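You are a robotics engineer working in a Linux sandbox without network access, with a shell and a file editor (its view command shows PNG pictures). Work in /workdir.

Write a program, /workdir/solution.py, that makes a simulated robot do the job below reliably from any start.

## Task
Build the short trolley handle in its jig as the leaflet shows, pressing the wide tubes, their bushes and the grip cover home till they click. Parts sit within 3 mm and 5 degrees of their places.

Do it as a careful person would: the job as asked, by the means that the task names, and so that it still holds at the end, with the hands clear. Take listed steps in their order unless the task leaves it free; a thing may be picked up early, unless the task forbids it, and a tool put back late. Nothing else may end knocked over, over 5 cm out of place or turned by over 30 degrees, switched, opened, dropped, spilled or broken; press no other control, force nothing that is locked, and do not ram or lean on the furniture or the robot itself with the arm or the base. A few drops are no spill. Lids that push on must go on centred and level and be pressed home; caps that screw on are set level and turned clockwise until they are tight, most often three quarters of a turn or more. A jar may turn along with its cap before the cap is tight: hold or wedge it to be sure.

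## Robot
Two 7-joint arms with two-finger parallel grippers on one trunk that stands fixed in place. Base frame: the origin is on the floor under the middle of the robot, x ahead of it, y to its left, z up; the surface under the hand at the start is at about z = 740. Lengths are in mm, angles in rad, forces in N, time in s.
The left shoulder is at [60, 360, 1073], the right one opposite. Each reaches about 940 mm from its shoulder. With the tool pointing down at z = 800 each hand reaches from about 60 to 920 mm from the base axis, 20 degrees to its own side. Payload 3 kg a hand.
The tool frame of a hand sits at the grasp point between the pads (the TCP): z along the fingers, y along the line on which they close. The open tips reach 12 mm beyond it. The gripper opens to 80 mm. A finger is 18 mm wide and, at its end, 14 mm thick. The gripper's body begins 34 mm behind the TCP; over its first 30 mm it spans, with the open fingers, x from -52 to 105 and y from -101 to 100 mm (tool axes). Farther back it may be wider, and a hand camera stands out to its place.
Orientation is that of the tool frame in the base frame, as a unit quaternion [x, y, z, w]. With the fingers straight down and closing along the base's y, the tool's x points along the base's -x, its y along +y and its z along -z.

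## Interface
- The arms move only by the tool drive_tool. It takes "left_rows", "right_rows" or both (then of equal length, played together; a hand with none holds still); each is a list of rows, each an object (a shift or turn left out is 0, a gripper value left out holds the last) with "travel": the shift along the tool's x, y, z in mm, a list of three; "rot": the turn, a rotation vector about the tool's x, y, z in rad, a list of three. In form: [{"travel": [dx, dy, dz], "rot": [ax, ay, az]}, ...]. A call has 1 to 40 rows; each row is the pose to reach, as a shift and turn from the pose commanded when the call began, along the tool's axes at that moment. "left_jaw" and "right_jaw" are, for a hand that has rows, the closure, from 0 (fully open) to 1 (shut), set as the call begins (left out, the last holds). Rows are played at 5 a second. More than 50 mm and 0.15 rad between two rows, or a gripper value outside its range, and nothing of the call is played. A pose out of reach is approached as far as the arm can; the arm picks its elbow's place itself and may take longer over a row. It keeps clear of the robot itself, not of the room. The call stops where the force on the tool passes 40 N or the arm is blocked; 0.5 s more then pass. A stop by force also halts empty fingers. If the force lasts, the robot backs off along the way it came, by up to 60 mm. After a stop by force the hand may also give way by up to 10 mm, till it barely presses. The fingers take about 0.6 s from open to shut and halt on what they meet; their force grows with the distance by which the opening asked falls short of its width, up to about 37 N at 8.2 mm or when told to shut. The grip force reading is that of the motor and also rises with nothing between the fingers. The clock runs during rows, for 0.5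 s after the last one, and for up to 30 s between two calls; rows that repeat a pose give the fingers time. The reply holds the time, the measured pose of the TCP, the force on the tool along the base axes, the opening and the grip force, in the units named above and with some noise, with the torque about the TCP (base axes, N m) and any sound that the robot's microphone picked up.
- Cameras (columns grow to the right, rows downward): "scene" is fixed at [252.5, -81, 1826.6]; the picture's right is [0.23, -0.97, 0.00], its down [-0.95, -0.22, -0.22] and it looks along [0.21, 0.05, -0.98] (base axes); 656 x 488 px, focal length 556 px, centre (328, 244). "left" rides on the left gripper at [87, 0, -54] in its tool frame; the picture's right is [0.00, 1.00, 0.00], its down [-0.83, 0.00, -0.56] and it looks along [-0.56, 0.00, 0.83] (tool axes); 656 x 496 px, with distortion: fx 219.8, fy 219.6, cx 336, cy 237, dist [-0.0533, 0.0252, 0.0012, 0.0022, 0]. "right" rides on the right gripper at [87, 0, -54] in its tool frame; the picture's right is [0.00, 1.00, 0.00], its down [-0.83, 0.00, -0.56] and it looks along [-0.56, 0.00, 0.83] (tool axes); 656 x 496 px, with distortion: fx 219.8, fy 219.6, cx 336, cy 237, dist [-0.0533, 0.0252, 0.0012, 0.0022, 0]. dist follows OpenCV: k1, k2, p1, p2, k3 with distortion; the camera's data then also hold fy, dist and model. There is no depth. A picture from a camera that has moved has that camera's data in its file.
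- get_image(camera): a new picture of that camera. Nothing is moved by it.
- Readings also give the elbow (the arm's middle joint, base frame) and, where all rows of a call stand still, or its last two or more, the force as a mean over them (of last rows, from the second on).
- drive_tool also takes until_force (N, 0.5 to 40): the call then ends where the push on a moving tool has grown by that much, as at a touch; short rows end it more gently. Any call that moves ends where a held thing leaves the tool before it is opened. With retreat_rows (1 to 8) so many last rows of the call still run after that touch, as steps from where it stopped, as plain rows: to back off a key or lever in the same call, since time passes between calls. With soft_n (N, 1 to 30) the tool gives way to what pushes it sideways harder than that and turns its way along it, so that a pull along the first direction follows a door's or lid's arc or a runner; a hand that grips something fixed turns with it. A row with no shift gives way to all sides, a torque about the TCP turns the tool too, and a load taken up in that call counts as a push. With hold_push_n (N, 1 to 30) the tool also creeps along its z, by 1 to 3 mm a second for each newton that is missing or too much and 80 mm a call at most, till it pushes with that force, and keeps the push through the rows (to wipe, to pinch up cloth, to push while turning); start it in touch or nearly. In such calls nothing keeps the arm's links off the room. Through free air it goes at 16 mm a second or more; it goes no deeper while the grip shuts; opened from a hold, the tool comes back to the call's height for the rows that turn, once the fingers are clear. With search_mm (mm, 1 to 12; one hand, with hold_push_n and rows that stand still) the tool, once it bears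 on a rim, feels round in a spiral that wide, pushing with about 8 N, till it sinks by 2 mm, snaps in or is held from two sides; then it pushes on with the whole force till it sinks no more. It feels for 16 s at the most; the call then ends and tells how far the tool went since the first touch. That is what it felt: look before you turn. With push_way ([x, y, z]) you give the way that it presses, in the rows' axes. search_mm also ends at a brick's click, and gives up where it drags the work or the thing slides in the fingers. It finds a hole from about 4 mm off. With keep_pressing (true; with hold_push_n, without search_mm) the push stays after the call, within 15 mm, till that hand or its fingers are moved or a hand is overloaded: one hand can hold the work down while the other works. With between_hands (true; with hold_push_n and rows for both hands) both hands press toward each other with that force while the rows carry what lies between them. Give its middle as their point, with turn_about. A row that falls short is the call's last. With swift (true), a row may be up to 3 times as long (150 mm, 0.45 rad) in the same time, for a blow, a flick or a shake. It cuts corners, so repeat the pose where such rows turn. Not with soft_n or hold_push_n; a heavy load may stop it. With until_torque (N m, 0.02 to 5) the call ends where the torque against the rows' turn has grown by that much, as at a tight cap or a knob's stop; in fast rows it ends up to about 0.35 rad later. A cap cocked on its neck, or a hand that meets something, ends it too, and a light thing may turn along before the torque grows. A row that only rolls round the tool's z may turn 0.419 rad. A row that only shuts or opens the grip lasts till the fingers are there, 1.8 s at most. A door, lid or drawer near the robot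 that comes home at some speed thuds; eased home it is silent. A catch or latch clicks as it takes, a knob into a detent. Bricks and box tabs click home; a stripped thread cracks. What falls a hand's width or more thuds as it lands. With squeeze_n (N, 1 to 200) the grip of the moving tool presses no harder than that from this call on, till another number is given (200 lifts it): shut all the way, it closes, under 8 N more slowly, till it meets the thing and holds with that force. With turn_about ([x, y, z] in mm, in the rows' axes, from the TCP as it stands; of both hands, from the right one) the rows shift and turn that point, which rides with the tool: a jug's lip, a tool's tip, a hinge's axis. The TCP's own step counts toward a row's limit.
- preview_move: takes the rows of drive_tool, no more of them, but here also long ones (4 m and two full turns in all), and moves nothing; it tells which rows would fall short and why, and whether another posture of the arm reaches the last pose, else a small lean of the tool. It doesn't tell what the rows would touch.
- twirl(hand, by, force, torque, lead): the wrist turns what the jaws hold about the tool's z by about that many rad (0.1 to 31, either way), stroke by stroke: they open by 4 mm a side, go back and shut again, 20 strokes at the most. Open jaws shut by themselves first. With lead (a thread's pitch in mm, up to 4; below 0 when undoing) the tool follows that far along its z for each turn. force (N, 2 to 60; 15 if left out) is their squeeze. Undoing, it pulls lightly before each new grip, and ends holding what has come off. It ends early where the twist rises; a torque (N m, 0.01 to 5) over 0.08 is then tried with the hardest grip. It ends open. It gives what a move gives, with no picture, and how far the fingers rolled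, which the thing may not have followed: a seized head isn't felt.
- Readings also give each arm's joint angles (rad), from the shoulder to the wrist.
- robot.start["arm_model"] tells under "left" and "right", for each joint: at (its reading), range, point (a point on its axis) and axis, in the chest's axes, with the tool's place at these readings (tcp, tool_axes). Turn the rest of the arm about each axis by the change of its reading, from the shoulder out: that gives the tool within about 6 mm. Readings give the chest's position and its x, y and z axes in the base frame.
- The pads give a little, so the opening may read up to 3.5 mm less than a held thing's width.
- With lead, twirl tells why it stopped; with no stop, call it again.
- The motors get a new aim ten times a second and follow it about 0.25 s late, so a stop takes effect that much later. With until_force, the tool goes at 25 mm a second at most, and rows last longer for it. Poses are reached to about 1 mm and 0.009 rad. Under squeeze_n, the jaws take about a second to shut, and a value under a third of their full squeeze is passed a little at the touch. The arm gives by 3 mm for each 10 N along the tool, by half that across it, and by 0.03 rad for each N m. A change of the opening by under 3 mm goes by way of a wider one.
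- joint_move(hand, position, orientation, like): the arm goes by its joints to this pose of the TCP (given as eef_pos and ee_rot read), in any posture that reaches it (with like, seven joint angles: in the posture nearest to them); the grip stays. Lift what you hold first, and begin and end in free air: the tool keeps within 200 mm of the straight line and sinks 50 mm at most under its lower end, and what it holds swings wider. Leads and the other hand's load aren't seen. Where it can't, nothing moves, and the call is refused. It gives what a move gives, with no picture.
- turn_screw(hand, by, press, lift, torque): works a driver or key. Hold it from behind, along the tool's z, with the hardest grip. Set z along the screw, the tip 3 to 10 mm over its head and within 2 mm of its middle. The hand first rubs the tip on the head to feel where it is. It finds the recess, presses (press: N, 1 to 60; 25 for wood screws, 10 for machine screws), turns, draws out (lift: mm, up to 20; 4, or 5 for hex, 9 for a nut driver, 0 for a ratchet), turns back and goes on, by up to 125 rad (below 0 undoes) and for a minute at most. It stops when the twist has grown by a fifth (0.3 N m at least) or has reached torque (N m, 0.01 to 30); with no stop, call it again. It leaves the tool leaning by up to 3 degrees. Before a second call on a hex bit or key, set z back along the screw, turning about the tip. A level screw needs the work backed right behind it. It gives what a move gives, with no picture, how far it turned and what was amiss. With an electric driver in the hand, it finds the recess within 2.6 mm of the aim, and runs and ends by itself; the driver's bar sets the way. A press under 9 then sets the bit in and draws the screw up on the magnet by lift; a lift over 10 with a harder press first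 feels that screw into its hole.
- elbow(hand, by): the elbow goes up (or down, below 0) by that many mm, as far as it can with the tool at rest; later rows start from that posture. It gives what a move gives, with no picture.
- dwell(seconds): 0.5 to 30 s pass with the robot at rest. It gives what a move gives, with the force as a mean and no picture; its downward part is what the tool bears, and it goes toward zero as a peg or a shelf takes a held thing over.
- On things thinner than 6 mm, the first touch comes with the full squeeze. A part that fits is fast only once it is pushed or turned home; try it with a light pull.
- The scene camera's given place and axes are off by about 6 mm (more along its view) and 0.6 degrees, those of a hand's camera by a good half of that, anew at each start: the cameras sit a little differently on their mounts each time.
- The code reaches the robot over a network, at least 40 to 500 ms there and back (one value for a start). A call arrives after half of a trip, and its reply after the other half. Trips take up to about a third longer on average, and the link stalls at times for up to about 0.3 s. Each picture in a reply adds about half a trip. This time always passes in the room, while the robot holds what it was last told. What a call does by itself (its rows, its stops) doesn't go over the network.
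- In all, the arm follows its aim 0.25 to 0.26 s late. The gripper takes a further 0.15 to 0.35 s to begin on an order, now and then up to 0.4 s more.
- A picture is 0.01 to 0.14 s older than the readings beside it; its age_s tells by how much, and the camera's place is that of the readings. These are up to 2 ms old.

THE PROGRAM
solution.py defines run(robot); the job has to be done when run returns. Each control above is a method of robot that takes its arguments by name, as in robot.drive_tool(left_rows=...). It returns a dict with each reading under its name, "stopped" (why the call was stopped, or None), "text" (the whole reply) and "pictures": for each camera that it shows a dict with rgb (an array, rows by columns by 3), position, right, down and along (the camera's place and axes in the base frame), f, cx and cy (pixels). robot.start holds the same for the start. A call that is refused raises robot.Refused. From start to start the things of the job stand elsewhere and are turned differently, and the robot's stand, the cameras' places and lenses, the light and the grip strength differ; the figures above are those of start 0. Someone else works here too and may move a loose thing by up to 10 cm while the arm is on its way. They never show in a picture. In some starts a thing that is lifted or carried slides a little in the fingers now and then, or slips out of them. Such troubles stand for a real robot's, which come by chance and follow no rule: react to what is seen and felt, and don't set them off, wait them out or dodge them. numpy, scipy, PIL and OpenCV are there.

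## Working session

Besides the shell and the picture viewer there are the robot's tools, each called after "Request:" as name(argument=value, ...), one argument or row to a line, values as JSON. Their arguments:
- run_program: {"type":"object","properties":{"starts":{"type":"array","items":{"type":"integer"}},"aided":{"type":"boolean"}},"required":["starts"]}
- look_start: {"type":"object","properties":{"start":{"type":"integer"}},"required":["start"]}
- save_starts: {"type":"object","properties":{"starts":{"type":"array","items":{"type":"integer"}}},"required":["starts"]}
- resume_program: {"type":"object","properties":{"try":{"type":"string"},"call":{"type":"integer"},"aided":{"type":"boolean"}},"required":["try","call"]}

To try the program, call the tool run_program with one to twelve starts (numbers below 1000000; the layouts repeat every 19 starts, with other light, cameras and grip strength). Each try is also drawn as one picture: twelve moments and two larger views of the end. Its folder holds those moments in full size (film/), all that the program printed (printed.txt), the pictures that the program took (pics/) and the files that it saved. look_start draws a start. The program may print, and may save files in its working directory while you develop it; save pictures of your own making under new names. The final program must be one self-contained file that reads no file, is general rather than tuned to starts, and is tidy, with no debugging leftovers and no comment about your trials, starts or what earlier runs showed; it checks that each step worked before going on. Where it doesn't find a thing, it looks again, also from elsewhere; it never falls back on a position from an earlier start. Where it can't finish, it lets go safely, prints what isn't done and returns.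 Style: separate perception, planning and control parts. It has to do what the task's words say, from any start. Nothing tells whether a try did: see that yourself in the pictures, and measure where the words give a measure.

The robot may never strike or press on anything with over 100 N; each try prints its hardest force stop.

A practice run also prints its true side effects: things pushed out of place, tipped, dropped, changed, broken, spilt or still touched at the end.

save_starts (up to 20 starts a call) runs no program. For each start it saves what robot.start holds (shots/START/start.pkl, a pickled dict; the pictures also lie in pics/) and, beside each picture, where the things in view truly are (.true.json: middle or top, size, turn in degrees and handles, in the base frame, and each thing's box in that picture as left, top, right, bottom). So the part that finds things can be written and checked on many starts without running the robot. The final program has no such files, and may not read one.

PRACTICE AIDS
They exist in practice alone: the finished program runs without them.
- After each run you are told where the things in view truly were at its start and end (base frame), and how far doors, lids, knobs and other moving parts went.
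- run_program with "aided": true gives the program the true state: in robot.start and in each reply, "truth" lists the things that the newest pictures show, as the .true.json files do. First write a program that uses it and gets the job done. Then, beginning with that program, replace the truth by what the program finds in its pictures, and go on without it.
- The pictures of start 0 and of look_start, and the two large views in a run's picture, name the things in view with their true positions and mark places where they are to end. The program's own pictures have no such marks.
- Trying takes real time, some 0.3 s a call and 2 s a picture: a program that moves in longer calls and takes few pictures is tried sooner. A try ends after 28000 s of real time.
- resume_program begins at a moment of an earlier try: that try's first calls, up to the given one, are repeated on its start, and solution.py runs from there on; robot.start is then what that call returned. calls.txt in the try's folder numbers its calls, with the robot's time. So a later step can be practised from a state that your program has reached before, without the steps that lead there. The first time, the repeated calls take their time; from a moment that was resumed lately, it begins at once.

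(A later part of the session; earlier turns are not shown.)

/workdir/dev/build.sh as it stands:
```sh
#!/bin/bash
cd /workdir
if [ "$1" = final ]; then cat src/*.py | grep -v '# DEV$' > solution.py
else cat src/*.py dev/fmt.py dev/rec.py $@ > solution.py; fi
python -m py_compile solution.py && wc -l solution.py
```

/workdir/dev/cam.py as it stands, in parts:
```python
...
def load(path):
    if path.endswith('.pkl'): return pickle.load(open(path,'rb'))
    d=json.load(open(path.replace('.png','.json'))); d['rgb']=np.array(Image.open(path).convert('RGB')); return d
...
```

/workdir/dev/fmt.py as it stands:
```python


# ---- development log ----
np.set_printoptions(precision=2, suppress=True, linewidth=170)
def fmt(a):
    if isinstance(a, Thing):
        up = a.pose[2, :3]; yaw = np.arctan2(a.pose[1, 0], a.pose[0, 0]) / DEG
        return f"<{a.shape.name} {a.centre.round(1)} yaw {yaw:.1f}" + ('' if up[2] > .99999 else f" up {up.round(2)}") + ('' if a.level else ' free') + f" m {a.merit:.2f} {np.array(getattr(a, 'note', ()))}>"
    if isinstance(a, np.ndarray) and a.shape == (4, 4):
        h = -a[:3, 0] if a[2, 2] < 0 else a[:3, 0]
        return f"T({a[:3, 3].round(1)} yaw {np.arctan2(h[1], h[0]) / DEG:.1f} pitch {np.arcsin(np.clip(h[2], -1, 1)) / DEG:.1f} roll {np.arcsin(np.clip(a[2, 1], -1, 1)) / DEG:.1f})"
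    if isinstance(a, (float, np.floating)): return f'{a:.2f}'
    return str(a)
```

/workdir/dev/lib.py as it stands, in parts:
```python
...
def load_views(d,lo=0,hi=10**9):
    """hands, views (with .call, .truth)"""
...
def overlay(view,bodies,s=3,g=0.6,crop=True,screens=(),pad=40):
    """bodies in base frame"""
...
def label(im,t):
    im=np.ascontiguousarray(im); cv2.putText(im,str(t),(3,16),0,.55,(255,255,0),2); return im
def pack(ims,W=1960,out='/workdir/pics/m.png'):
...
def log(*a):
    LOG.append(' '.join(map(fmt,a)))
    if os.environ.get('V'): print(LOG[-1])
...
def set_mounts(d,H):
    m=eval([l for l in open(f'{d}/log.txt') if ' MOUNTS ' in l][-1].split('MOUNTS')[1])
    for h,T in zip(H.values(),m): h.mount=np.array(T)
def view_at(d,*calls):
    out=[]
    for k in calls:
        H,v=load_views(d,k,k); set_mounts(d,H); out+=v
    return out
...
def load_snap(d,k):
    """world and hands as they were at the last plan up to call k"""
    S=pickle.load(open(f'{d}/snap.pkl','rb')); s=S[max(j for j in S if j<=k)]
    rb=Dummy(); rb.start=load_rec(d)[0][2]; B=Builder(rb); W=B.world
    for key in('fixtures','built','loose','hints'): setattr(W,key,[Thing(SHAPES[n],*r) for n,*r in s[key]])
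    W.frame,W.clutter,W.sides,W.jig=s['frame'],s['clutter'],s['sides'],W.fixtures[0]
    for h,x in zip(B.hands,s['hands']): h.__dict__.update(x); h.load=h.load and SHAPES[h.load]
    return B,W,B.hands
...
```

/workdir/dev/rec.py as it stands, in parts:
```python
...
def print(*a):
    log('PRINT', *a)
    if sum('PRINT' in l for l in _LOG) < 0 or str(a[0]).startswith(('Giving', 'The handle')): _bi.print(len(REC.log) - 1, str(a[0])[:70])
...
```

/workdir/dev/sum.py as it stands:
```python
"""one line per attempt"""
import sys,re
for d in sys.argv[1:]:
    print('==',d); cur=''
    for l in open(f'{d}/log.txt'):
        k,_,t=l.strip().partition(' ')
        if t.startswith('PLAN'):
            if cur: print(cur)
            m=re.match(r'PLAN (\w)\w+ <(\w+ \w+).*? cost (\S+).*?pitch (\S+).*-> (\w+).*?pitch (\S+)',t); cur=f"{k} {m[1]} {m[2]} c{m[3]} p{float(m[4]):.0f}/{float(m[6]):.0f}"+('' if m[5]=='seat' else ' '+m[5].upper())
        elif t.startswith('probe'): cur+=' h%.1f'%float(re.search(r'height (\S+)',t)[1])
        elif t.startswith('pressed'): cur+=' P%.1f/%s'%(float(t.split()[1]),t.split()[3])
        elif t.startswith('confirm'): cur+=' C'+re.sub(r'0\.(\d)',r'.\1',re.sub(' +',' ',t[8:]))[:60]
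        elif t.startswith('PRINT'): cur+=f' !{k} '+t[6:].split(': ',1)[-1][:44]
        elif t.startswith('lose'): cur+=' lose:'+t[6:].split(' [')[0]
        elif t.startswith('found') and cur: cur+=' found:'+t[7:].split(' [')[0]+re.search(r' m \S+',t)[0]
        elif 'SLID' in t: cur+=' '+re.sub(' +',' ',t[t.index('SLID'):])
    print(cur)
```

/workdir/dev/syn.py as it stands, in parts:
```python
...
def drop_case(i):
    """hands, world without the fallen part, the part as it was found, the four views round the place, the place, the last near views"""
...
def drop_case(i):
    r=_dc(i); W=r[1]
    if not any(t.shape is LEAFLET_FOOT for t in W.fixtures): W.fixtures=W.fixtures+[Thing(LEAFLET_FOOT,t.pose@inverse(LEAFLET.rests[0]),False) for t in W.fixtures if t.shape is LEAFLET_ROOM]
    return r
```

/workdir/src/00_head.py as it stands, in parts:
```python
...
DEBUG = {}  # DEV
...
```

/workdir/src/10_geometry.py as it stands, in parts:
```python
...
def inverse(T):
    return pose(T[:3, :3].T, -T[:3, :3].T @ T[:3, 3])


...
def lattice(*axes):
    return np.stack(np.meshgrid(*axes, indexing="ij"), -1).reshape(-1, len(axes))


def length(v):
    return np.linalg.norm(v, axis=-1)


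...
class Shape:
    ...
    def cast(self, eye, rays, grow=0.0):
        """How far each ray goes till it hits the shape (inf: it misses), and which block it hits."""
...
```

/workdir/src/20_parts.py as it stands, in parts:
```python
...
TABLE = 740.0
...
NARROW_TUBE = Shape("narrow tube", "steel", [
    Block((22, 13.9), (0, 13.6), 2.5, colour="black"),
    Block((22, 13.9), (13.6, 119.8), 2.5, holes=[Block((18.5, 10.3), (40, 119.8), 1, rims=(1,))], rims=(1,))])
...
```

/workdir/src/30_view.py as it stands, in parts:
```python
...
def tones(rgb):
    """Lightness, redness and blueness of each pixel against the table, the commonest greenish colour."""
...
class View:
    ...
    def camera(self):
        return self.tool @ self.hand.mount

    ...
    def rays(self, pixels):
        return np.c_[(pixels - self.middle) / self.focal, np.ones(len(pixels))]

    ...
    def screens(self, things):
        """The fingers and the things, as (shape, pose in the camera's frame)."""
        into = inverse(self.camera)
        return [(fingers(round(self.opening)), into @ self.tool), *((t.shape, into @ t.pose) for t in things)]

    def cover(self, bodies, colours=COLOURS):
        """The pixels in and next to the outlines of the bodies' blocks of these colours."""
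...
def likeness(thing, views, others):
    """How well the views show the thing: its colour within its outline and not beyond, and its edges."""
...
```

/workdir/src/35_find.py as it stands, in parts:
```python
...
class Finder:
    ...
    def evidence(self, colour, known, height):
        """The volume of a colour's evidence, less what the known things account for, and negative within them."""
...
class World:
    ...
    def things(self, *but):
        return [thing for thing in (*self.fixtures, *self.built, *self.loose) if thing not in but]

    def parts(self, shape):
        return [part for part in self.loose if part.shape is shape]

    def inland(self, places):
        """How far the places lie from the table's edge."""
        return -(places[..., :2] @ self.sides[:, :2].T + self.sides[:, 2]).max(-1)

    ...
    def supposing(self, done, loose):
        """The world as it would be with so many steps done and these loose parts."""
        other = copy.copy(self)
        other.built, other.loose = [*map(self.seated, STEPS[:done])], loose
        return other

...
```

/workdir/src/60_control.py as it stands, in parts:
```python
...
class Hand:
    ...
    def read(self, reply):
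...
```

```bash
cd /workdir; bash dev/build.sh; cp -r src keep/src_037; cat dev/s.sh
```

```text
2434 solution.py
#!/bin/bash
cd /workdir; python dev/sum.py "$@" | grep -E '==|!|RELAY|ASIDE|ROUGH|SHOVE|lose|h[0-9.]+ h[0-9.]+ h|\] C' | sed -E 's/C\[ ?([-.0-9]+) [^]]*\]/C\1/g; s/the part //g; s/runs\///' | cut -c1-${W:-260}
```

Request:
run_program(
  starts=[300,301,302,303,304],
  aided=true,
)

```text
start 300: the program ran to its end; ended at 2068 s after 818 calls; force stops 0; side effects: none; picture: runs/037_start300/film.png
truly, at the start (base frame, mm): foot bracket middle [478.0, 392.0, 757.0], turned -90.0 degrees; top bezel middle [556.0, 396.0, 746.0], turned -104.0 degrees; grip shell middle [461.0, 166.0, 762.0], turned 100.0 degrees; button bar middle [455.0, -299.0, 750.0], turned 59.0 degrees; narrow tube middle [614.0, -162.0, 808.0], turned -87.0 degrees; push rod middle [616.0, -222.0, 800.0], turned -87.0 degrees; return spring middle [506.0, -20.0, 751.0], turned -108.0 degrees; narrow tube middle [674.0, -159.0, 808.0], turned -87.0 degrees; push rod middle [676.0, -219.0, 800.0], turned -87.0 degrees; return spring middle [678.0, -2.0, 751.0], turned -141.0 degrees; grip cover middle [726.0, 277.0, 749.0], turned -124.0 degrees; wide tube middle [536.0, -172.0, 780.0], turned -180.0 degrees; guide bush middle [464.0, 3.0, 751.0], turned 101.0 degrees; wide tube middle [775.0, -116.0, 780.0], turned -140.0 degrees; guide bush middle [676.0, 112.0, 751.0], turned 24.0 degrees
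truly, at the end (base frame, mm): foot bracket middle [585.0, 100.0, 767.0], turned -90.0 degrees; top bezel middle [556.0, 396.0, 746.0], turned -104.0 degrees; grip shell middle [461.0, 166.0, 762.0], turned 100.0 degrees; button bar middle [455.0, -299.0, 750.0], turned 59.0 degrees; narrow tube middle [650.0, -366.0, 751.0], turned -150.0 degrees; push rod middle [616.0, -222.0, 800.0], turned -87.0 degrees; return spring middle [506.0, -20.0, 751.0], turned -108.0 degrees; narrow tube middle [585.0, 29.0, 826.0], turned -90.0 degrees; push rod middle [677.0, -219.0, 800.0], turned -87.0 degrees; return spring middle [678.0, -2.0, 751.0], turned -141.0 degrees; grip cover middle [726.0, 277.0, 749.0], turned -124.0 degrees; wide tube middle [585.0, 30.0, 806.0], turned -90.0 degrees; guide bush middle [585.0, 170.0, 849.0], turned 89.0 degrees; wide tube middle [585.0, 170.0, 806.0], turned -90.0 degrees; guide bush middle [585.0, 30.0, 849.0], turned 90.0 degrees
817 Giving up: the narrow tube could not be fitted
819 calls, real 1692 s, robot 1128 s, cpu 510 s, 598 MB

start 301: the program ran to its end; ended at 1002 s after 434 calls; force stops 0; side effects: none; picture: runs/037_start301/film.png
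truly, at the start (base frame, mm): foot bracket middle [626.0, 118.0, 757.0], turned -126.0 degrees; top bezel middle [629.0, 332.0, 746.0], turned -80.0 degrees; grip shell middle [720.0, 329.0, 762.0], turned -90.0 degrees; button bar middle [634.0, -196.0, 750.0], turned -78.0 degrees; narrow tube middle [786.0, -196.0, 808.0], turned -98.0 degrees; push rod middle [778.0, -255.0, 800.0], turned -98.0 degrees; return spring middle [698.0, -211.0, 751.0], turned 79.0 degrees; narrow tube middle [846.0, -204.0, 808.0], turned -98.0 degrees; push rod middle [837.0, -264.0, 800.0], turned -98.0 degrees; return spring middle [907.0, -326.0, 751.0], turned -173.0 degrees; grip cover middle [855.0, 352.0, 749.0], turned -162.0 degrees; wide tube middle [892.0, 100.0, 780.0], turned 164.0 degrees; guide bush middle [613.0, -29.0, 751.0], turned 23.0 degrees; wide tube middle [582.0, -82.0, 780.0], turned -107.0 degrees; guide bush middle [637.0, -393.0, 751.0], turned -106.0 degrees; spring stand middle [695.0, -302.0, 748.0], turned -90.0 degrees
truly, at the end (base frame, mm): foot bracket middle [736.0, 49.0, 767.0], turned -90.0 degrees; top bezel middle [736.0, 49.0, 854.0], turned -90.0 degrees; grip shell middle [736.0, 49.0, 896.0], turned -90.0 degrees; button bar middle [736.0, 49.0, 922.0], turned -90.0 degrees; narrow tube middle [736.0, -21.0, 826.0], turned -90.0 degrees; narrow tube middle [736.0, 119.0, 826.0], turned -90.0 degrees; grip cover middle [736.0, 49.0, 914.0], turned 90.0 degrees; wide tube middle [736.0, 119.0, 806.0], turned 90.0 degrees; guide bush middle [735.0, -21.0, 849.0], turned 90.0 degrees; wide tube middle [736.0, -21.0, 806.0], turned -90.0 degrees; guide bush middle [736.0, 119.0, 849.0], turned 90.0 degrees
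434 The handle is built.
435 calls, real 822 s, robot 661 s, cpu 97 s, 560 MB

start 302: the program ran to its end; ended at 949 s after 489 calls; force stops 0; side effects: none; picture: runs/037_start302/film.png
truly, at the start (base frame, mm): foot bracket middle [466.0, 335.0, 757.0], turned -79.0 degrees; top bezel middle [542.0, 325.0, 746.0], turned -92.0 degrees; grip shell middle [622.0, 364.0, 762.0], turned -85.0 degrees; button bar middle [508.0, -175.0, 750.0], turned -48.0 degrees; narrow tube middle [639.0, -228.0, 808.0], turned -90.0 degrees; push rod middle [638.0, -288.0, 800.0], turned -90.0 degrees; return spring middle [584.0, -283.0, 751.0], turned -55.0 degrees; narrow tube middle [699.0, -228.0, 808.0], turned -90.0 degrees; push rod middle [698.0, -288.0, 800.0], turned -90.0 degrees; return spring middle [445.0, -349.0, 751.0], turned -120.0 degrees; grip cover middle [702.0, 211.0, 749.0], turned 90.0 degrees; wide tube middle [771.0, 94.0, 780.0], turned -81.0 degrees; guide bush middle [684.0, 48.0, 751.0], turned -175.0 degrees; wide tube middle [482.0, 179.0, 780.0], turned 60.0 degrees; guide bush middle [717.0, -24.0, 751.0], turned -58.0 degrees; spring stand middle [545.0, -302.0, 748.0], turned -90.0 degrees
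truly, at the end (base frame, mm): foot bracket middle [585.0, 49.0, 767.0], turned -90.0 degrees; top bezel middle [585.0, 50.0, 854.0], turned -90.0 degrees; grip shell middle [586.0, 50.0, 896.0], turned -90.0 degrees; button bar middle [586.0, 49.0, 922.0], turned -91.0 degrees; narrow tube middle [585.0, -21.0, 826.0], turned -90.0 degrees; narrow tube middle [586.0, 119.0, 826.0], turned -90.0 degrees; grip cover middle [586.0, 50.0, 914.0], turned 90.0 degrees; wide tube middle [585.0, -21.0, 806.0], turned -90.0 degrees; guide bush middle [585.0, 119.0, 849.0], turned 89.0 degrees; wide tube middle [585.0, 119.0, 806.0], turned 89.0 degrees; guide bush middle [585.0, -21.0, 849.0], turned -90.0 degrees
489 The handle is built.
490 calls, real 831 s, robot 644 s, cpu 118 s, 568 MB

start 303: the program ran to its end; ended at 1079 s after 522 calls; force stops 0; side effects: none; picture: runs/037_start303/film.png
truly, at the start (base frame, mm): foot bracket middle [451.0, 314.0, 757.0], turned -93.0 degrees; top bezel middle [552.0, 440.0, 746.0], turned -87.0 degrees; grip shell middle [623.0, 356.0, 762.0], turned -84.0 degrees; button bar middle [473.0, 46.0, 750.0], turned 42.0 degrees; narrow tube middle [629.0, -184.0, 808.0], turned -94.0 degrees; push rod middle [624.0, -244.0, 800.0], turned -94.0 degrees; return spring middle [652.0, -23.0, 751.0], turned -73.0 degrees; narrow tube middle [688.0, -189.0, 808.0], turned -94.0 degrees; push rod middle [684.0, -249.0, 800.0], turned -94.0 degrees; return spring middle [697.0, -19.0, 751.0], turned -6.0 degrees; grip cover middle [705.0, 356.0, 749.0], turned -92.0 degrees; wide tube middle [660.0, -369.0, 780.0], turned -136.0 degrees; guide bush middle [670.0, 156.0, 751.0], turned 11.0 degrees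; wide tube middle [787.0, -147.0, 780.0], turned 27.0 degrees; guide bush middle [442.0, -191.0, 751.0], turned -10.0 degrees; tube stand middle [659.0, -183.0, 755.0], turned -94.0 degrees
truly, at the end (base frame, mm): foot bracket middle [585.0, 100.0, 767.0], turned -90.0 degrees; top bezel middle [585.0, 101.0, 854.0], turned -90.0 degrees; grip shell middle [586.0, 101.0, 896.0], turned -90.0 degrees; button bar middle [586.0, 102.0, 922.0], turned 90.0 degrees; narrow tube middle [586.0, 31.0, 826.0], turned -90.0 degrees; narrow tube middle [586.0, 171.0, 826.0], turned -90.0 degrees; grip cover middle [586.0, 101.0, 914.0], turned -90.0 degrees; wide tube middle [585.0, 30.0, 806.0], turned -90.0 degrees; guide bush middle [585.0, 30.0, 849.0], turned 90.0 degrees; wide tube middle [586.0, 170.0, 806.0], turned -90.0 degrees; guide bush middle [585.0, 170.0, 849.0], turned 90.0 degrees
522 The handle is built.
523 calls, real 898 s, robot 723 s, cpu 107 s, 515 MB

start 304: the program ran to its end; ended at 921 s after 445 calls; force stops 0; side effects: none; picture: runs/037_start304/film.png
truly, at the start (base frame, mm): foot bracket middle [419.0, 268.0, 757.0], turned -96.0 degrees; top bezel middle [505.0, 308.0, 746.0], turned -88.0 degrees; grip shell middle [577.0, 226.0, 762.0], turned 88.0 degrees; button bar middle [444.0, -226.0, 750.0], turned 174.0 degrees; narrow tube middle [576.0, -276.0, 808.0], turned -88.0 degrees; push rod middle [579.0, -336.0, 800.0], turned -88.0 degrees; return spring middle [460.0, -271.0, 751.0], turned 56.0 degrees; narrow tube middle [636.0, -274.0, 808.0], turned -88.0 degrees; push rod middle [639.0, -334.0, 800.0], turned -88.0 degrees; return spring middle [786.0, -329.0, 751.0], turned -7.0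 degrees; grip cover middle [677.0, 150.0, 749.0], turned 68.0 degrees; wide tube middle [627.0, -130.0, 780.0], turned -136.0 degrees; guide bush middle [414.0, -67.0, 751.0], turned 110.0 degrees; wide tube middle [712.0, -20.0, 780.0], turned 39.0 degrees; guide bush middle [734.0, -306.0, 751.0], turned 178.0 degrees; spring stand middle [495.0, -352.0, 748.0], turned -90.0 degrees
truly, at the end (base frame, mm): foot bracket middle [535.0, 0.0, 767.0], turned -90.0 degrees; top bezel middle [535.0, 0.0, 854.0], turned -90.0 degrees; grip shell middle [535.0, 0.0, 896.0], turned 90.0 degrees; button bar middle [536.0, 0.0, 922.0], turned -90.0 degrees; narrow tube middle [535.0, 70.0, 826.0], turned -90.0 degrees; narrow tube middle [535.0, -70.0, 826.0], turned -90.0 degrees; grip cover middle [535.0, 0.0, 914.0], turned 90.0 degrees; wide tube middle [535.0, 70.0, 806.0], turned 90.0 degrees; guide bush middle [535.0, -70.0, 849.0], turned 90.0 degrees; wide tube middle [535.0, -70.0, 806.0], turned 90.0 degrees; guide bush middle [535.0, 70.0, 849.0], turned 90.0 degrees
445 The handle is built.
446 calls, real 771 s, robot 604 s, cpu 107 s, 525 MB
```

```bash
cd /workdir; bash dev/s.sh runs/037*; grep -nE 'PRINT|PLAN|options|review|found|lose' runs/037_start300/log.txt | awk '$2>200' | cut -c1-270 | head -70
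```

```text
== 037_start300
163 l guide bush c0.69 p-0/-0 h6.4 h6.0 h6.6 h6.4 h-0.4 P-0.5/1 C.71
207 r narrow tube c0.88 p-0/-0 !223 slipped out of the fingers found:narrow tube m 0.75
239 r narrow tube c0.88 p0/1 !247 lies otherwise than it seemed
272 r narrow tube c11.01 p0/0 ROUGH found:narrow tube m 0.53
306 r narrow tube c6.97 p-45/45 ASIDE lose:narrow tube !315 is not where it was found:narrow tube m 0.54
331 r narrow tube c8.37 p-45/45 ASIDE lose:narrow tube !340 is not where it was found:narrow tube m 0.58
356 r narrow tube c8.27 p-45/45 ASIDE lose:narrow tube !363 is not where it was found:narrow tube m 0.55
379 r narrow tube c8.27 p-45/45 ASIDE lose:narrow tube !386 is not where it was found:narrow tube m 0.53
402 r narrow tube c8.27 p-45/45 ASIDE lose:narrow tube !409 is not where it was found:narrow tube m 0.48
497 r narrow tube c8.30 p-45/45 ASIDE lose:narrow tube !504 is not where it was found:narrow tube m 0.53
520 r narrow tube c2.42 p0/40 RELAY !528 lies otherwise than it seemed
528 r narrow tube c7.31 p-45/45 ASIDE lose:narrow tube !536 is not where it was found:narrow tube m 0.55
560 r narrow tube c8.27 p-45/45 ASIDE lose:narrow tube !566 is not where it was found:narrow tube m 0.53
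590 r narrow tube c8.27 p-45/45 ASIDE lose:narrow tube !596 is not where it was found:narrow tube m 0.57
628 r narrow tube c8.47 p-45/45 ASIDE lose:narrow tube !637 is not where it was found:narrow tube m 0.53
661 r narrow tube c8.27 p-45/45 ASIDE lose:narrow tube !667 is not where it was found:narrow tube m 0.53
683 r narrow tube c8.27 p-45/45 ASIDE lose:narrow tube !690 is not where it was found:narrow tube m 0.53
706 r narrow tube c8.27 p-45/45 ASIDE lose:narrow tube !713 is not where it was found:narrow tube m 0.50
810 r narrow tube c8.27 p-45/45 ASIDE lose:narrow tube !817 is not where it was !817 the narrow tube could not be fitted !818 narrow tube, top bezel, grip shell, return s
== 037_start301
237 l top bezel c0.38 p-0/-0 SLID [0. 4.8 0. ] !252 has slid in the fingers
287 r return spring c2.13 p-0/-0 SLID [0. 7.1 0. ] !301 has slid in the fingers
410 l grip cover c0.34 p6/6 h0.5 P-0.7/1 C.85 !434 The handle is built.
== 037_start302
173 l guide bush c0.41 p-0/-0 lose:guide bush !179 is not where it was found:guide bush m 0.71
377 r push rod c1.91 p-24/-24 SLID [-8.6 21.2 -0. ] !396 has slid in the fingers
461 l grip cover c0.29 p6/6 h0.2 P-1.1/1 C.85 !489 The handle is built.
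== 037_start303
165 l guide bush c0.79 p-0/-0 h7.3 h6.8 h6.8 h7.6 h6.4 h7.8 h7.1 h7.1 h7.5 h6.1 h7.6 h7.6 h6.2 h7.5 h-0.3 P-0.3/1 C.79
493 l grip cover c0.56 p-0/-0 h-0.6 P-0.7/1 C.85 !522 The handle is built.
== 037_start304
420 l grip cover c0.57 p-0/-0 h0.7 P-0.5/1 C.84 !445 The handle is built.
307: 207 options 0.90
308: 207 options 0.90
309: 207 PLAN right <narrow tube [ 612.8 -161.   807.9] yaw -87.4 up [-0.    0.01  1.  ] free m 0.54 [0.78 0.22 0.53]> cost 0.88 w 13.90 29.90 T([ 612.6 -161.   859.1] yaw 92.6 pitch -0.0 roll -0.3) -> seat T([585.4  30.4 877.1] yaw 90.0 pitch -0.0 roll -0.0) None
329: 223 PRINT narrow tube: the part slipped out of the fingers
352: 239 review <narrow tube [ 647.8 -146.7  760.7] yaw -171.7 up [ 0.89 -0.46 -0.  ] free m 0.69 [0.85 0.15 0.71]> -> <narrow tube [ 647.9 -147.1  760.7] yaw -171.7 up [ 0.88 -0.47 -0.  ] free m 0.75 [0.91 0.08 0.73]> <narrow tube [ 647.9 -147.1  760.7] yaw -171.7 up [
353: 239 found <narrow tube [ 647.9 -147.1  760.7] yaw -171.7 up [ 0.88 -0.47 -0.  ] free m 0.75 [0.91 0.08 0.73]>
354: 239 options 0.90
355: 239 options None None None
356: 239 PLAN right <narrow tube [ 673.7 -160.8  807.9] yaw -92.4 up [0.01 0.03 1.  ] free m 0.57 [0.74 0.06 0.47]> cost 0.88 w 13.90 29.90 T([ 672.2 -160.2  859. ] yaw 87.7 pitch 0.0 roll -1.7) -> seat T([585.4  30.4 877.1] yaw 90.0 pitch 0.6 roll -0.0) None
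367: 247 PRINT narrow tube: the part lies otherwise than it seemed
368: 247 options 1.20
369: 247 options None None None
370: 247 PLAN right <narrow tube [ 671.7 -158.4  808.1] yaw -87.7 up [-0.01 -0.03  1.  ] free m 0.62 [0.74 0.06 0.47]> cost 1.19 w 13.90 29.90 T([ 673.4 -158.9  859.2] yaw 92.3 pitch -0.0 roll 1.9) -> seat T([585.4  30.5 877.1] yaw 90.0 pitch -0.8 roll 0.0) None
404: 272 options None None 11.00
405: 272 PLAN right <narrow tube [ 647.9 -147.1  760.7] yaw -171.7 up [ 0.88 -0.47 -0.  ] free m 0.75 [0.91 0.08 0.73]> cost 11.01 w 20.63 36.63 T([ 647.9 -147.1  779. ] yaw -82.1 pitch 0.0 roll 0.0) -> rough T([ 654.  -368.   770.4] yaw 30.0 pitch 0.0 roll 0.0) None
449: 306 review <narrow tube [ 650.3 -366.1  751. ] yaw 29.8 up [-1.  0.  0.] m 0.48 [0.48 0.14 0.61]> -> <narrow tube [ 650.1 -365.5  750.2] yaw 40.5 up [ 1.    0.   -0.01] free m 0.53 [0.51 0.16 0.71]> <narrow tube [ 650.1 -365.5  750.2] yaw 40.5 up [ 1.    0.   -0.01
450: 306 found <narrow tube [ 650.1 -365.5  750.2] yaw 40.5 up [ 1.    0.   -0.01] free m 0.53 [0.51 0.16 0.71]>
451: 306 options None 7.00 33.60
452: 306 PLAN right <narrow tube [ 650.1 -365.5  750.2] yaw 40.5 up [ 1.    0.   -0.01] free m 0.53 [0.51 0.16 0.71]> cost 6.97 w 13.90 29.90 T([ 662.5 -358.3  756.9] yaw 30.1 pitch -45.0 roll -0.1) -> aside T([ 650.6 -373.8  814.3] yaw 60.0 pitch 45.0 roll -0.0) None
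464: 315 lose <narrow tube [ 650.1 -364.7  750.8] yaw 126.2 up [1.   0.02 0.  ] free m 0.34 [0.51 0.16 0.71]> [ 650.11 -364.69  750.77]
465: 315 PRINT narrow tube: the part is not where it was
486: 331 review <narrow tube [ 650.5 -365.7  749.7] yaw -41.8 up [ 1.   -0.03 -0.01] free m 0.60 [0.7  0.19 0.72]> -> <narrow tube [ 650.2 -365.7  750.4] yaw -53.7 up [ 1.   -0.01 -0.  ] free m 0.54 [0.66 0.25 0.67]> <narrow tube [ 650.2 -365.7  750.4] yaw -53.7 up [ 1.
487: 331 found <narrow tube [ 650.2 -365.7  750.4] yaw -53.7 up [ 1.   -0.01 -0.  ] free m 0.54 [0.66 0.25 0.67]>
488: 331 options None 8.40 33.50
489: 331 PLAN right <narrow tube [ 650.2 -365.7  750.4] yaw -53.7 up [ 1.   -0.01 -0.  ] free m 0.54 [0.66 0.25 0.67]> cost 8.37 w 13.90 29.90 T([ 662.6 -358.5  757. ] yaw 30.4 pitch -45.0 roll 0.4) -> aside T([ 650.7 -373.8  814.2] yaw 60.0 pitch 45.0 roll -0.0) None
501: 340 lose <narrow tube [ 649.9 -365.   750.4] yaw 126.4 up [1.   0.04 0.  ] free m 0.35 [0.66 0.25 0.67]> [ 649.92 -365.03  750.41]
502: 340 PRINT narrow tube: the part is not where it was
523: 356 review <narrow tube [ 647.7 -363.7  754.8] yaw -54.4 up [ 0.97 -0.24 -0.02] free m 0.57 [0.78 0.09 0.45]> -> <narrow tube [ 650.1 -365.6  751. ] yaw 30.1 up [-1.  0.  0.] m 0.58 [0.77 0.31 0.7 ]> <narrow tube [ 650.1 -365.6  751. ] yaw 30.1 up [-1.  0.  0.] m 0
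524: 356 found <narrow tube [ 650.1 -365.6  751. ] yaw 30.1 up [-1.  0.  0.] m 0.58 [0.77 0.31 0.7 ]>
525: 356 options None 8.30 33.40
526: 356 PLAN right <narrow tube [ 650.1 -365.6  751. ] yaw 30.1 up [-1.  0.  0.] m 0.58 [0.77 0.31 0.7 ]> cost 8.27 w 13.90 29.90 T([ 662.4 -358.4  756.8] yaw 30.1 pitch -45.0 roll 0.0) -> aside T([ 651.1 -373.1  814.2] yaw 60.0 pitch 45.0 roll 0.0) None
536: 363 lose <narrow tube [ 649.2 -363.4  751. ] yaw 32.9 up [-1.  0.  0.] m 0.28 [0.77 0.31 0.7 ]> [ 649.15 -363.39  751.  ]
537: 363 PRINT narrow tube: the part is not where it was
559: 379 review <narrow tube [ 650.3 -365.3  751. ] yaw 30.1 up [-1.  0.  0.] m 0.52 [0.65 0.22 0.62]> -> <narrow tube [ 650.1 -365.4  751. ] yaw 30.1 up [-1.  0.  0.] m 0.55 [0.64 0.25 0.71]> <narrow tube [ 650.1 -365.4  751. ] yaw 30.1 up [-1.  0.  0.] m 0.55 [0.64 0.
560: 379 found <narrow tube [ 650.1 -365.4  751. ] yaw 30.1 up [-1.  0.  0.] m 0.55 [0.64 0.25 0.71]>
561: 379 options None 8.30 33.40
562: 379 PLAN right <narrow tube [ 650.1 -365.4  751. ] yaw 30.1 up [-1.  0.  0.] m 0.55 [0.64 0.25 0.71]> cost 8.27 w 13.90 29.90 T([ 662.5 -358.3  756.8] yaw 30.1 pitch -45.0 roll 0.0) -> aside T([ 651.1 -373.1  814.2] yaw 60.0 pitch 45.0 roll 0.0) None
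572: 386 lose <narrow tube [ 649.7 -364.2  751. ] yaw 31.9 up [-1.  0.  0.] m 0.29 [0.64 0.25 0.71]> [ 649.69 -364.17  751.  ]
573: 386 PRINT narrow tube: the part is not where it was
594: 402 review <narrow tube [ 650.4 -366.1  749.9] yaw -65.1 up [ 1.   -0.03  0.  ] free m 0.59 [0.7  0.24 0.71]> -> <narrow tube [ 650.1 -365.7  751. ] yaw 30.0 up [-1.  0.  0.] m 0.53 [0.63 0.24 0.65]> <narrow tube [ 650.1 -365.7  751. ] yaw 30.0 up [-1.  0.  0.] m 0
595: 402 found <narrow tube [ 650.1 -365.7  751. ] yaw 30.0 up [-1.  0.  0.] m 0.53 [0.63 0.24 0.65]>
596: 402 options None 8.30 33.40
597: 402 PLAN right <narrow tube [ 650.1 -365.7  751. ] yaw 30.0 up [-1.  0.  0.] m 0.53 [0.63 0.24 0.65]> cost 8.27 w 13.90 29.90 T([ 662.5 -358.6  756.8] yaw 30.0 pitch -45.0 roll 0.0) -> aside T([ 651.1 -373.1  814.2] yaw 60.0 pitch 45.0 roll 0.0) None
607: 409 lose <narrow tube [ 650.2 -364.6  751. ] yaw 31.2 up [-1.  0.  0.] m 0.36 [0.63 0.24 0.65]> [ 650.17 -364.6   751.  ]
608: 409 PRINT narrow tube: the part is not where it was
630: 425 review <narrow tube [ 650.4 -365.5  751. ] yaw 30.0 up [-1.  0.  0.] m 0.54 [0.64 0.21 0.65]> -> <narrow tube [ 650.3 -365.3  751. ] yaw 30.3 up [-1.  0.  0.] m 0.48 [0.61 0.26 0.62]> <narrow tube [ 650.3 -365.3  751. ] yaw 30.3 up [-1.  0.  0.] m 0.48 [0.61 0.
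648: 433 review <narrow tube [ 624.2 -381.   751. ] yaw -150.4 up [-1.  0.  0.] m 0.22 [0.28 0.21 0.37]> -> <narrow tube [ 625.7 -380.   751. ] yaw -149.9 up [-1.  0.  0.] m 0.17 [0.23 0.24 0.36]> <narrow tube [ 650.3 -365.6  751. ] yaw 30.6 up [-1.  0.  0.] m 0.49 [0.6
665: 441 review <narrow tube [ 668.1 -355.6  751. ] yaw 30.5 up [-1.  0.  0.] m 0.30 [0.4  0.23 0.42]> -> <narrow tube [ 666.3 -356.4  751. ] yaw 30.0 up [-1.  0.  0.] m 0.23 [0.53 0.44 0.37]> <narrow tube [ 650.  -365.6  751. ] yaw 29.7 up [-1.  0.  0.] m 0.49 [0.77 0.
728: 489 review <narrow tube [ 986.8 -405.   774.5] yaw -51.4 up [ 0.95  0.03 -0.32] free m 0.44 [0.6  0.13 0.5 ]> -> <narrow tube [ 982.5 -401.4  781.5] yaw -63.7 up [0.91 0.04 0.42] free m 0.05 [0.17 0.08 0.17]> <narrow tube [1005.3 -418.   751. ] yaw -86.0 up [-1.  0
748: 497 review <narrow tube [1003.5 -425.9  763.4] yaw 147.7 up [-0.97 -0.14 -0.18] free m 0.51 [0.6  0.08 0.51]> -> <narrow tube [1003.2 -424.8  763. ] yaw 58.4 up [-0.96  0.19 -0.18] free m 0.38 [0.42 0.05 0.39]> <narrow tube [1003.2 -424.8  763. ] yaw 58.4 up [-0.96
757: 497 review <narrow tube [1030.2 -454.6  751. ] yaw -81.1 up [-1.  0.  0.] m 0.34 [0.48 0.29 0.49]> -> <narrow tube [1030.2 -454.6  751. ] yaw -81.1 up [-1.  0.  0.] m -0.40 [0. 0. 0.]> <narrow tube [ 0.   0.  59.9] yaw 0.0 m 0.00 []>
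758: 497 found <narrow tube [ 650.3 -365.3  751. ] yaw 30.3 up [-1.  0.  0.] m 0.48 [0.61 0.26 0.62]>
759: 497 options None 8.30 33.40
760: 497 PLAN right <narrow tube [ 650.3 -365.3  751. ] yaw 30.3 up [-1.  0.  0.] m 0.48 [0.61 0.26 0.62]> cost 8.30 w 13.90 29.90 T([ 667.8 -355.1  756.8] yaw 30.3 pitch -45.0 roll 0.0) -> aside T([ 651.1 -373.1  820.2] yaw 60.0 pitch 45.0 roll 0.0) None
770: 504 lose <narrow tube [ 649.5 -363.1  751. ] yaw 33.3 up [-1.  0.  0.] m 0.25 [0.61 0.26 0.62]> [ 649.48 -363.13  751.  ]
771: 504 PRINT narrow tube: the part is not where it was
793: 520 review <narrow tube [ 650.2 -365.9  751. ] yaw 30.0 up [-1.  0.  0.] m 0.59 [0.72 0.19 0.65]> -> <narrow tube [ 650.8 -366.3  751.9] yaw 133.7 up [0.99 0.11 0.03] free m 0.53 [0.69 0.22 0.61]> <narrow tube [ 650.8 -366.3  751.9] yaw 133.7 up [0.99 0.11 0.03] fr
794: 520 found <narrow tube [ 650.8 -366.3  751.9] yaw 133.7 up [0.99 0.11 0.03] free m 0.53 [0.69 0.22 0.61]>
795: 520 options None 34.50 2.40
796: 520 PLAN right <narrow tube [ 650.8 -366.3  751.9] yaw 133.7 up [0.99 0.11 0.03] free m 0.53 [0.69 0.22 0.61]> cost 2.42 w 13.90 29.90 T([ 645.3 -368.8  756.8] yaw 29.5 pitch 0.0 roll -6.4) -> relay T([ 524.9   -0.  1170. ] yaw 80.4 pitch 40.2 roll 11.2) T([ 531.8 
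807: 528 PRINT narrow tube: the part lies otherwise than it seemed
808: 528 options None 7.30 33.60
809: 528 PLAN right <narrow tube [ 650.3 -365.7  750.6] yaw -54.1 up [ 1.   -0.05 -0.  ] free m 0.53 [0.69 0.22 0.61]> cost 7.31 w 13.90 29.90 T([ 662.8 -358.8  758. ] yaw 32.7 pitch -44.9 roll 2.7) -> aside T([ 650.3 -374.4  814.2] yaw 60.0 pitch 45.0 roll 0.0) None
820: 536 lose <narrow tube [ 648.2 -362.7  750.5] yaw -58.0 up [ 0.97 -0.26 -0.01] free m 0.49 [0.69 0.22 0.61]> [ 648.24 -362.68  750.47]
821: 536 PRINT narrow tube: the part is not where it was
844: 552 review <narrow tube [ 650.4 -365.9  751. ] yaw 30.0 up [-1.  0.  0.] m 0.58 [0.68 0.18 0.67]> -> <narrow tube [ 649.9 -365.5  751. ] yaw 30.2 up [-1.  0.  0.] m 0.50 [0.6  0.24 0.64]> <narrow tube [ 649.9 -365.5  751. ] yaw 30.2 up [-1.  0.  0.] m 0.50 [0.6  0.
861: 560 review <narrow tube [ 668.3 -356.   751. ] yaw 30.8 up [-1.  0.  0.] m 0.33 [0.44 0.22 0.43]> -> <narrow tube [ 665.1 -356.9  751. ] yaw 30.0 up [-1.  0.  0.] m 0.30 [0.4  0.27 0.47]> <narrow tube [ 650.3 -365.5  751. ] yaw 30.1 up [-1.  0.  0.] m 0.55 [0.66 0.
862: 560 found <narrow tube [ 650.3 -365.5  751. ] yaw 30.1 up [-1.  0.  0.] m 0.55 [0.66 0.25 0.68]>
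863: 560 options None 8.30 33.40
864: 560 PLAN right <narrow tube [ 650.3 -365.5  751. ] yaw 30.1 up [-1.  0.  0.] m 0.55 [0.66 0.25 0.68]> cost 8.27 w 13.90 29.90 T([ 662.7 -358.3  756.8] yaw 30.1 pitch -45.0 roll 0.0) -> aside T([ 651.1 -373.1  814.2] yaw 60.0 pitch 45.0 roll 0.0) None
```

```bash
cd /workdir; awk '$1>=356 && $1<=363' runs/037_start300/log.txt | grep -E 'look|update' | cut -c1-250; cat > dev/t27.py <<'E'
exec(open('/workdir/dev/lib.py').read()); cv2.setNumThreads(1)
d='runs/037_start300'; B,W,hands=load_snap(d,356); part=W.parts(NARROW_TUBE)[0]
looks=[int(l.split()[0]) for l in open(d+'/log.txt') if '. look' in l and 349<=int(l.split()[0])<=363]
vs=view_at(d,*looks); ims=[]
for v in vs:
    print(v.call,likeness(part,[v],W.things(part)),DEBUG['like'])
    a=overlay(v,[(part.shape,part.pose)],s=2,pad=40,g=.8); w=copy.copy(v); e=v.evidence('steel'); w.rgb=np.dstack([127+127*e]*3); ims+=[label(a,v.call),overlay(w,[(part.shape,part.pose)],s=2,pad=40,g=1)]
pack(ims)
E
python dev/t27.py
```

```text
 356    . look right
 359    . look right
 359 update <narrow tube [ 649.9 -364.   751. ] yaw 31.5 up [-1.  0.  0.] m 0.42 [0.71 0.34 0.47]> moved [-0.16  1.58  0.  ] last 0.42 [0.71 0.34 0.47]
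 363    . look right
 363 update <narrow tube [ 649.2 -363.4  751. ] yaw 32.9 up [-1.  0.  0.] m 0.28 [0.63 0.47 0.4 ]> moved [-0.76  0.58  0.  ] last 0.06 [0.49 0.75 0.37]
350 0.7017355470948583 [0.73 0.07 0.74]
352 0.461296734435593 [0.71 0.43 0.64]
354 0.6298449010170365 [0.9  0.23 0.6 ]
356 0.4604042918008281 [0.63 0.44 0.73]
359 0.39093166084632436 [0.65 0.48 0.61]
363 0.15302709202419829 [0.53 0.63 0.4 ]
```

View /workdir/pics/m.png

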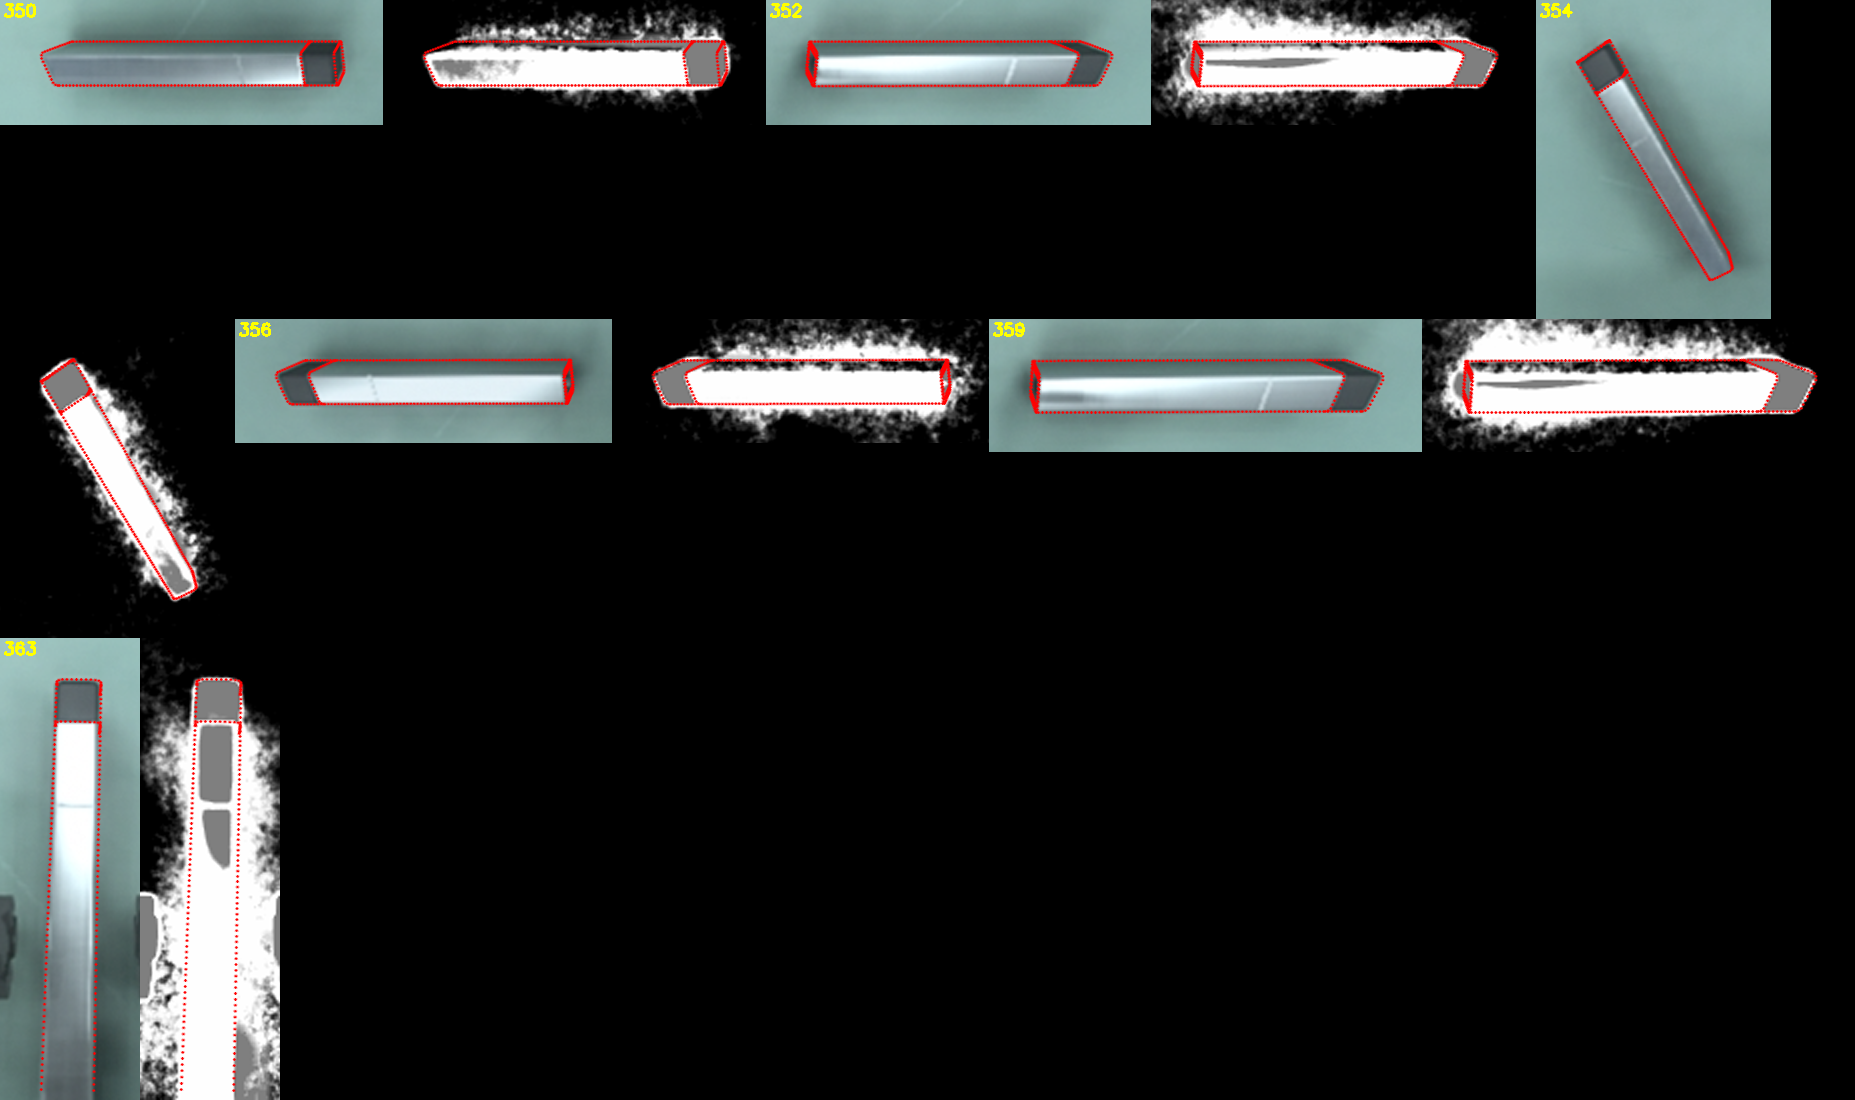

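```bash
cd /workdir; cat > dev/t28.py <<'E'
"""table tone against lightness, per run and camera, on pixels that geometry says are table"""
exec(open('/workdir/dev/lib.py').read()); cv2.setNumThreads(1)
out={}
for d in sys.argv[1:]:
    S=sorted(pickle.load(open(d+'/snap.pkl','rb'))); H,views=load_views(d,S[0],S[min(8,len(S)-1)]); set_mounts(d,H)
    for side in H:
        A=[];base=[]
        for v in [v for v in views if v.hand.side==side][:14]:
            B,W,_=load_snap(d,v.call); W2=W.supposing(len(W.built)+1,W.loose)
            uv=lattice(*map(np.arange,v.size[::-1]))[:,::-1]; r=v.rays(uv)@v.camera[:3,:3].T; e=v.camera[:3,3]+r*(TABLE-v.camera[2,3])/r[:,2:]
            m=((W.inland(e)>30)&(r[:,2]<0)&(length(e-v.camera[:3,3])<420)).reshape(v.size[::-1])&~v.cover(v.screens(W2.things()))&v.field
            m[200:,250:420]=0
            if m.sum()>2e4: A.append(np.dstack(tones(v.rgb))[m]); base.append(np.median(v.rgb[m],0))
        if not A: continue
        A=np.vstack(A); b=np.median(base,0); lb=np.log(b+12); s=f'{d[-6:]:6s} {side[0]} {b.astype(int)} r{lb[0]-lb[1]:.2f} b{lb[2]-lb[1]:+.2f} |'
        for c in (1,2):
            for l in (-.5,-.35,-.2,.12):
                k=abs(A[:,0]-l)<.04; s+=' %4.0f'%(1000*np.median(A[k,c])) if k.sum()>200 else '    .'
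            s+=' |'
        print(s,flush=True)
E
python dev/t28.py runs/037* runs/028_start11[0-2] > /tmp/a.txt & python dev/t28.py runs/027* runs/028_start11[34] runs/026* > /tmp/b.txt; wait; cat /tmp/a.txt /tmp/b.txt
```

```text
art300 l [117 147 138] r-0.21 b-0.05 |   34   19    3    0 |    6    2   -1    2 |
art300 r [114 153 149] r-0.27 b-0.03 |   27   20    3    3 |   -4   -4   -4    1 |
art301 l [133 158 136] r-0.16 b-0.14 |   28   12   -1   -1 |   -4   -6   -4   -4 |
art301 r [148 186 172] r-0.21 b-0.07 |   17    5   -2   -0 |   -5   -6   -4    1 |
art302 l [ 96 124 118] r-0.23 b-0.05 |   35   20    7    3 |    1   -1   -1    2 |
art302 r [105 134 128] r-0.22 b-0.05 |   33   28   12    9 |   -2   -3   -2    2 |
art303 l [134 163 149] r-0.18 b-0.08 |   25   17    1    5 |    1   -3   -6    1 |
art303 r [116 146 135] r-0.21 b-0.07 |   46   20    5    9 |  -12   -5   -8    5 |
art304 l [132 172 171] r-0.25 b-0.01 |   40    3  -12    5 |    7    1    2    1 |
art304 r [112 145 143] r-0.24 b-0.01 |   33   16   -3    1 |    4    2    4   -5 |
art110 l [104 129 116] r-0.20 b-0.10 |   30   12    4    5 |    6    7    3    9 |
art110 r [118 142 121] r-0.17 b-0.15 |   -1   -4   -6    4 |   -4   -9   -6    4 |
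art111 l [124 148 134] r-0.16 b-0.09 |   32   20    6    4 |   -0   -2   -2    0 |
art111 r [133 159 145] r-0.16 b-0.09 |   28   16    4    4 |   -4   -3   -5    3 |
art112 l [115 146 137] r-0.21 b-0.06 |   41   23    6   -0 |   14    0   -3    4 |
art112 r [134 161 147] r-0.17 b-0.09 |   59   37   19    1 |   -5   -2   -1    4 |
art100 l [138 164 155] r-0.16 b-0.06 |   10    3    2    5 |   -1   -2   -1    3 |
art100 r [127 158 153] r-0.20 b-0.03 |   13   -1   -9    7 |  -10   -9   -2    3 |
art102 l [107 136 131] r-0.21 b-0.03 |   37   19    1   -7 |    4    6    2   -2 |
art102 r [119 150 148] r-0.22 b-0.01 |   29   19    9    5 |    3    4    1   -1 |
art105 l [121 159 152] r-0.25 b-0.04 |   42   21    2   -2 |    1   -2   -1   -0 |
art105 r [129 169 160] r-0.25 b-0.05 |   20    9   -5    3 |   -5   -3   -3   -1 |
art106 l [137 159 144] r-0.14 b-0.09 |   20    2   -5    3 |   -4   -7   -8    3 |
art106 r [133 157 141] r-0.15 b-0.10 |   33   11   -2    8 |  -18   -8  -10    5 |
art109 l [115 145 135] r-0.22 b-0.07 |  162   42    8    8 |   98    8   -3    4 |
art109 r [124 145 130] r-0.15 b-0.10 |   39   18    5    1 |   -9   -4   -8   -3 |
art113 l [152 199 197] r-0.25 b-0.01 |   25   13   -5    6 |   -2   -3   -3    4 |
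art113 r [125 166 165] r-0.26 b-0.01 |   38   18    2    7 |  -12   -7   -4    5 |
art114 l [130 165 157] r-0.22 b-0.05 |   30   13   -4    1 |   -2   -2   -1    2 |
art114 r [118 158 153] r-0.27 b-0.03 |   29   14   -3   -0 |   -2   -3   -4   -2 |Traceback (most recent call last):
  File "/workdir/dev/t28.py", line 5, in <module>
    S=sorted(pickle.load(open(d+'/snap.pkl','rb'))); H,views=load_views(d,S[0],S[min(8,len(S)-1)]); set_mounts(d,H)
                         ~~~~^^^^^^^^^^^^^^^^^^^^
FileNotFoundError: [Errno 2] No such file or directory: 'runs/026*/snap.pkl'
```

```bash
cd /workdir; cat > dev/t27.py <<'E'
exec(open('/workdir/dev/lib.py').read()); exec(open('/workdir/dev/syn.py').read()); cv2.setNumThreads(1)
def plot(vs,part,others,name):
    ims=[]
    for c in (1,2):
        im=np.zeros((300,300,3),'f')
        for v in vs:
            T=inverse(v.camera)@part.pose; uv=lattice(*map(np.arange,v.size[::-1]))[:,::-1]; r=v.rays(uv)
            dep,wh=part.shape.cast(inverse(T)[:3,3],r@T[:3,:3]); m=np.isfinite(dep).reshape(v.size[::-1]); free=~v.cover(v.screens(others))
            own=ndimage.binary_erosion(m&(wh.reshape(m.shape)==1),iterations=2)&~v.cover(v.screens([])); halo=ndimage.binary_dilation(m,iterations=12)&~ndimage.binary_dilation(m,iterations=3)&free
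            t=tones(v.rgb)
            for k,mm in enumerate((own,halo)):
                im[...,k]+=np.histogram2d(-t[c][mm],t[0][mm],300,[[-.2,.1],[-1,.8]])[0]
        im=np.clip(np.log1p(cv2.GaussianBlur(im,(0,0),1)*5)*70,0,255); im[200,:,2]=255; im[:,167,2]=255; im[160,::3]=255; im[130,::6]=255; im[:,83,2]=255; ims.append(label(im.astype('u1'),name+' rb'[c]))
    return ims
ims=[]
d='runs/037_start300'; B,W,hands=load_snap(d,356); part=W.parts(NARROW_TUBE)[0]
L=lambda d,a,b:[int(l.split()[0]) for l in open(d+'/log.txt') if '. look' in l and a<=int(l.split()[0])<=b]
ims+=plot(view_at(d,*L(d,349,359)),part,W.things(part),'300'); ims+=plot(view_at(d,363),part,W.things(part),'300near')
hands,W,part,views,place,near=drop_case(5); ims+=plot(near,part,W.things(),'112')
for d in 'runs/037_start300 runs/037_start302 runs/037_start304 runs/028_start110 runs/028_start112 runs/028_start113'.split():
    k=next(int(l.split()[0]) for l in open(d+'/log.txt') if 'PLAN' in l and '<narrow' in l); B,W,hands=load_snap(d,k+12); part=W.parts(NARROW_TUBE)[0]
    ims+=plot(view_at(d,*L(d,k+1,k+9)),part,W.things(part),d[-3:]+'up')
pack(ims,1800)
E
python dev/t27.py
```

```text
(no output)
```

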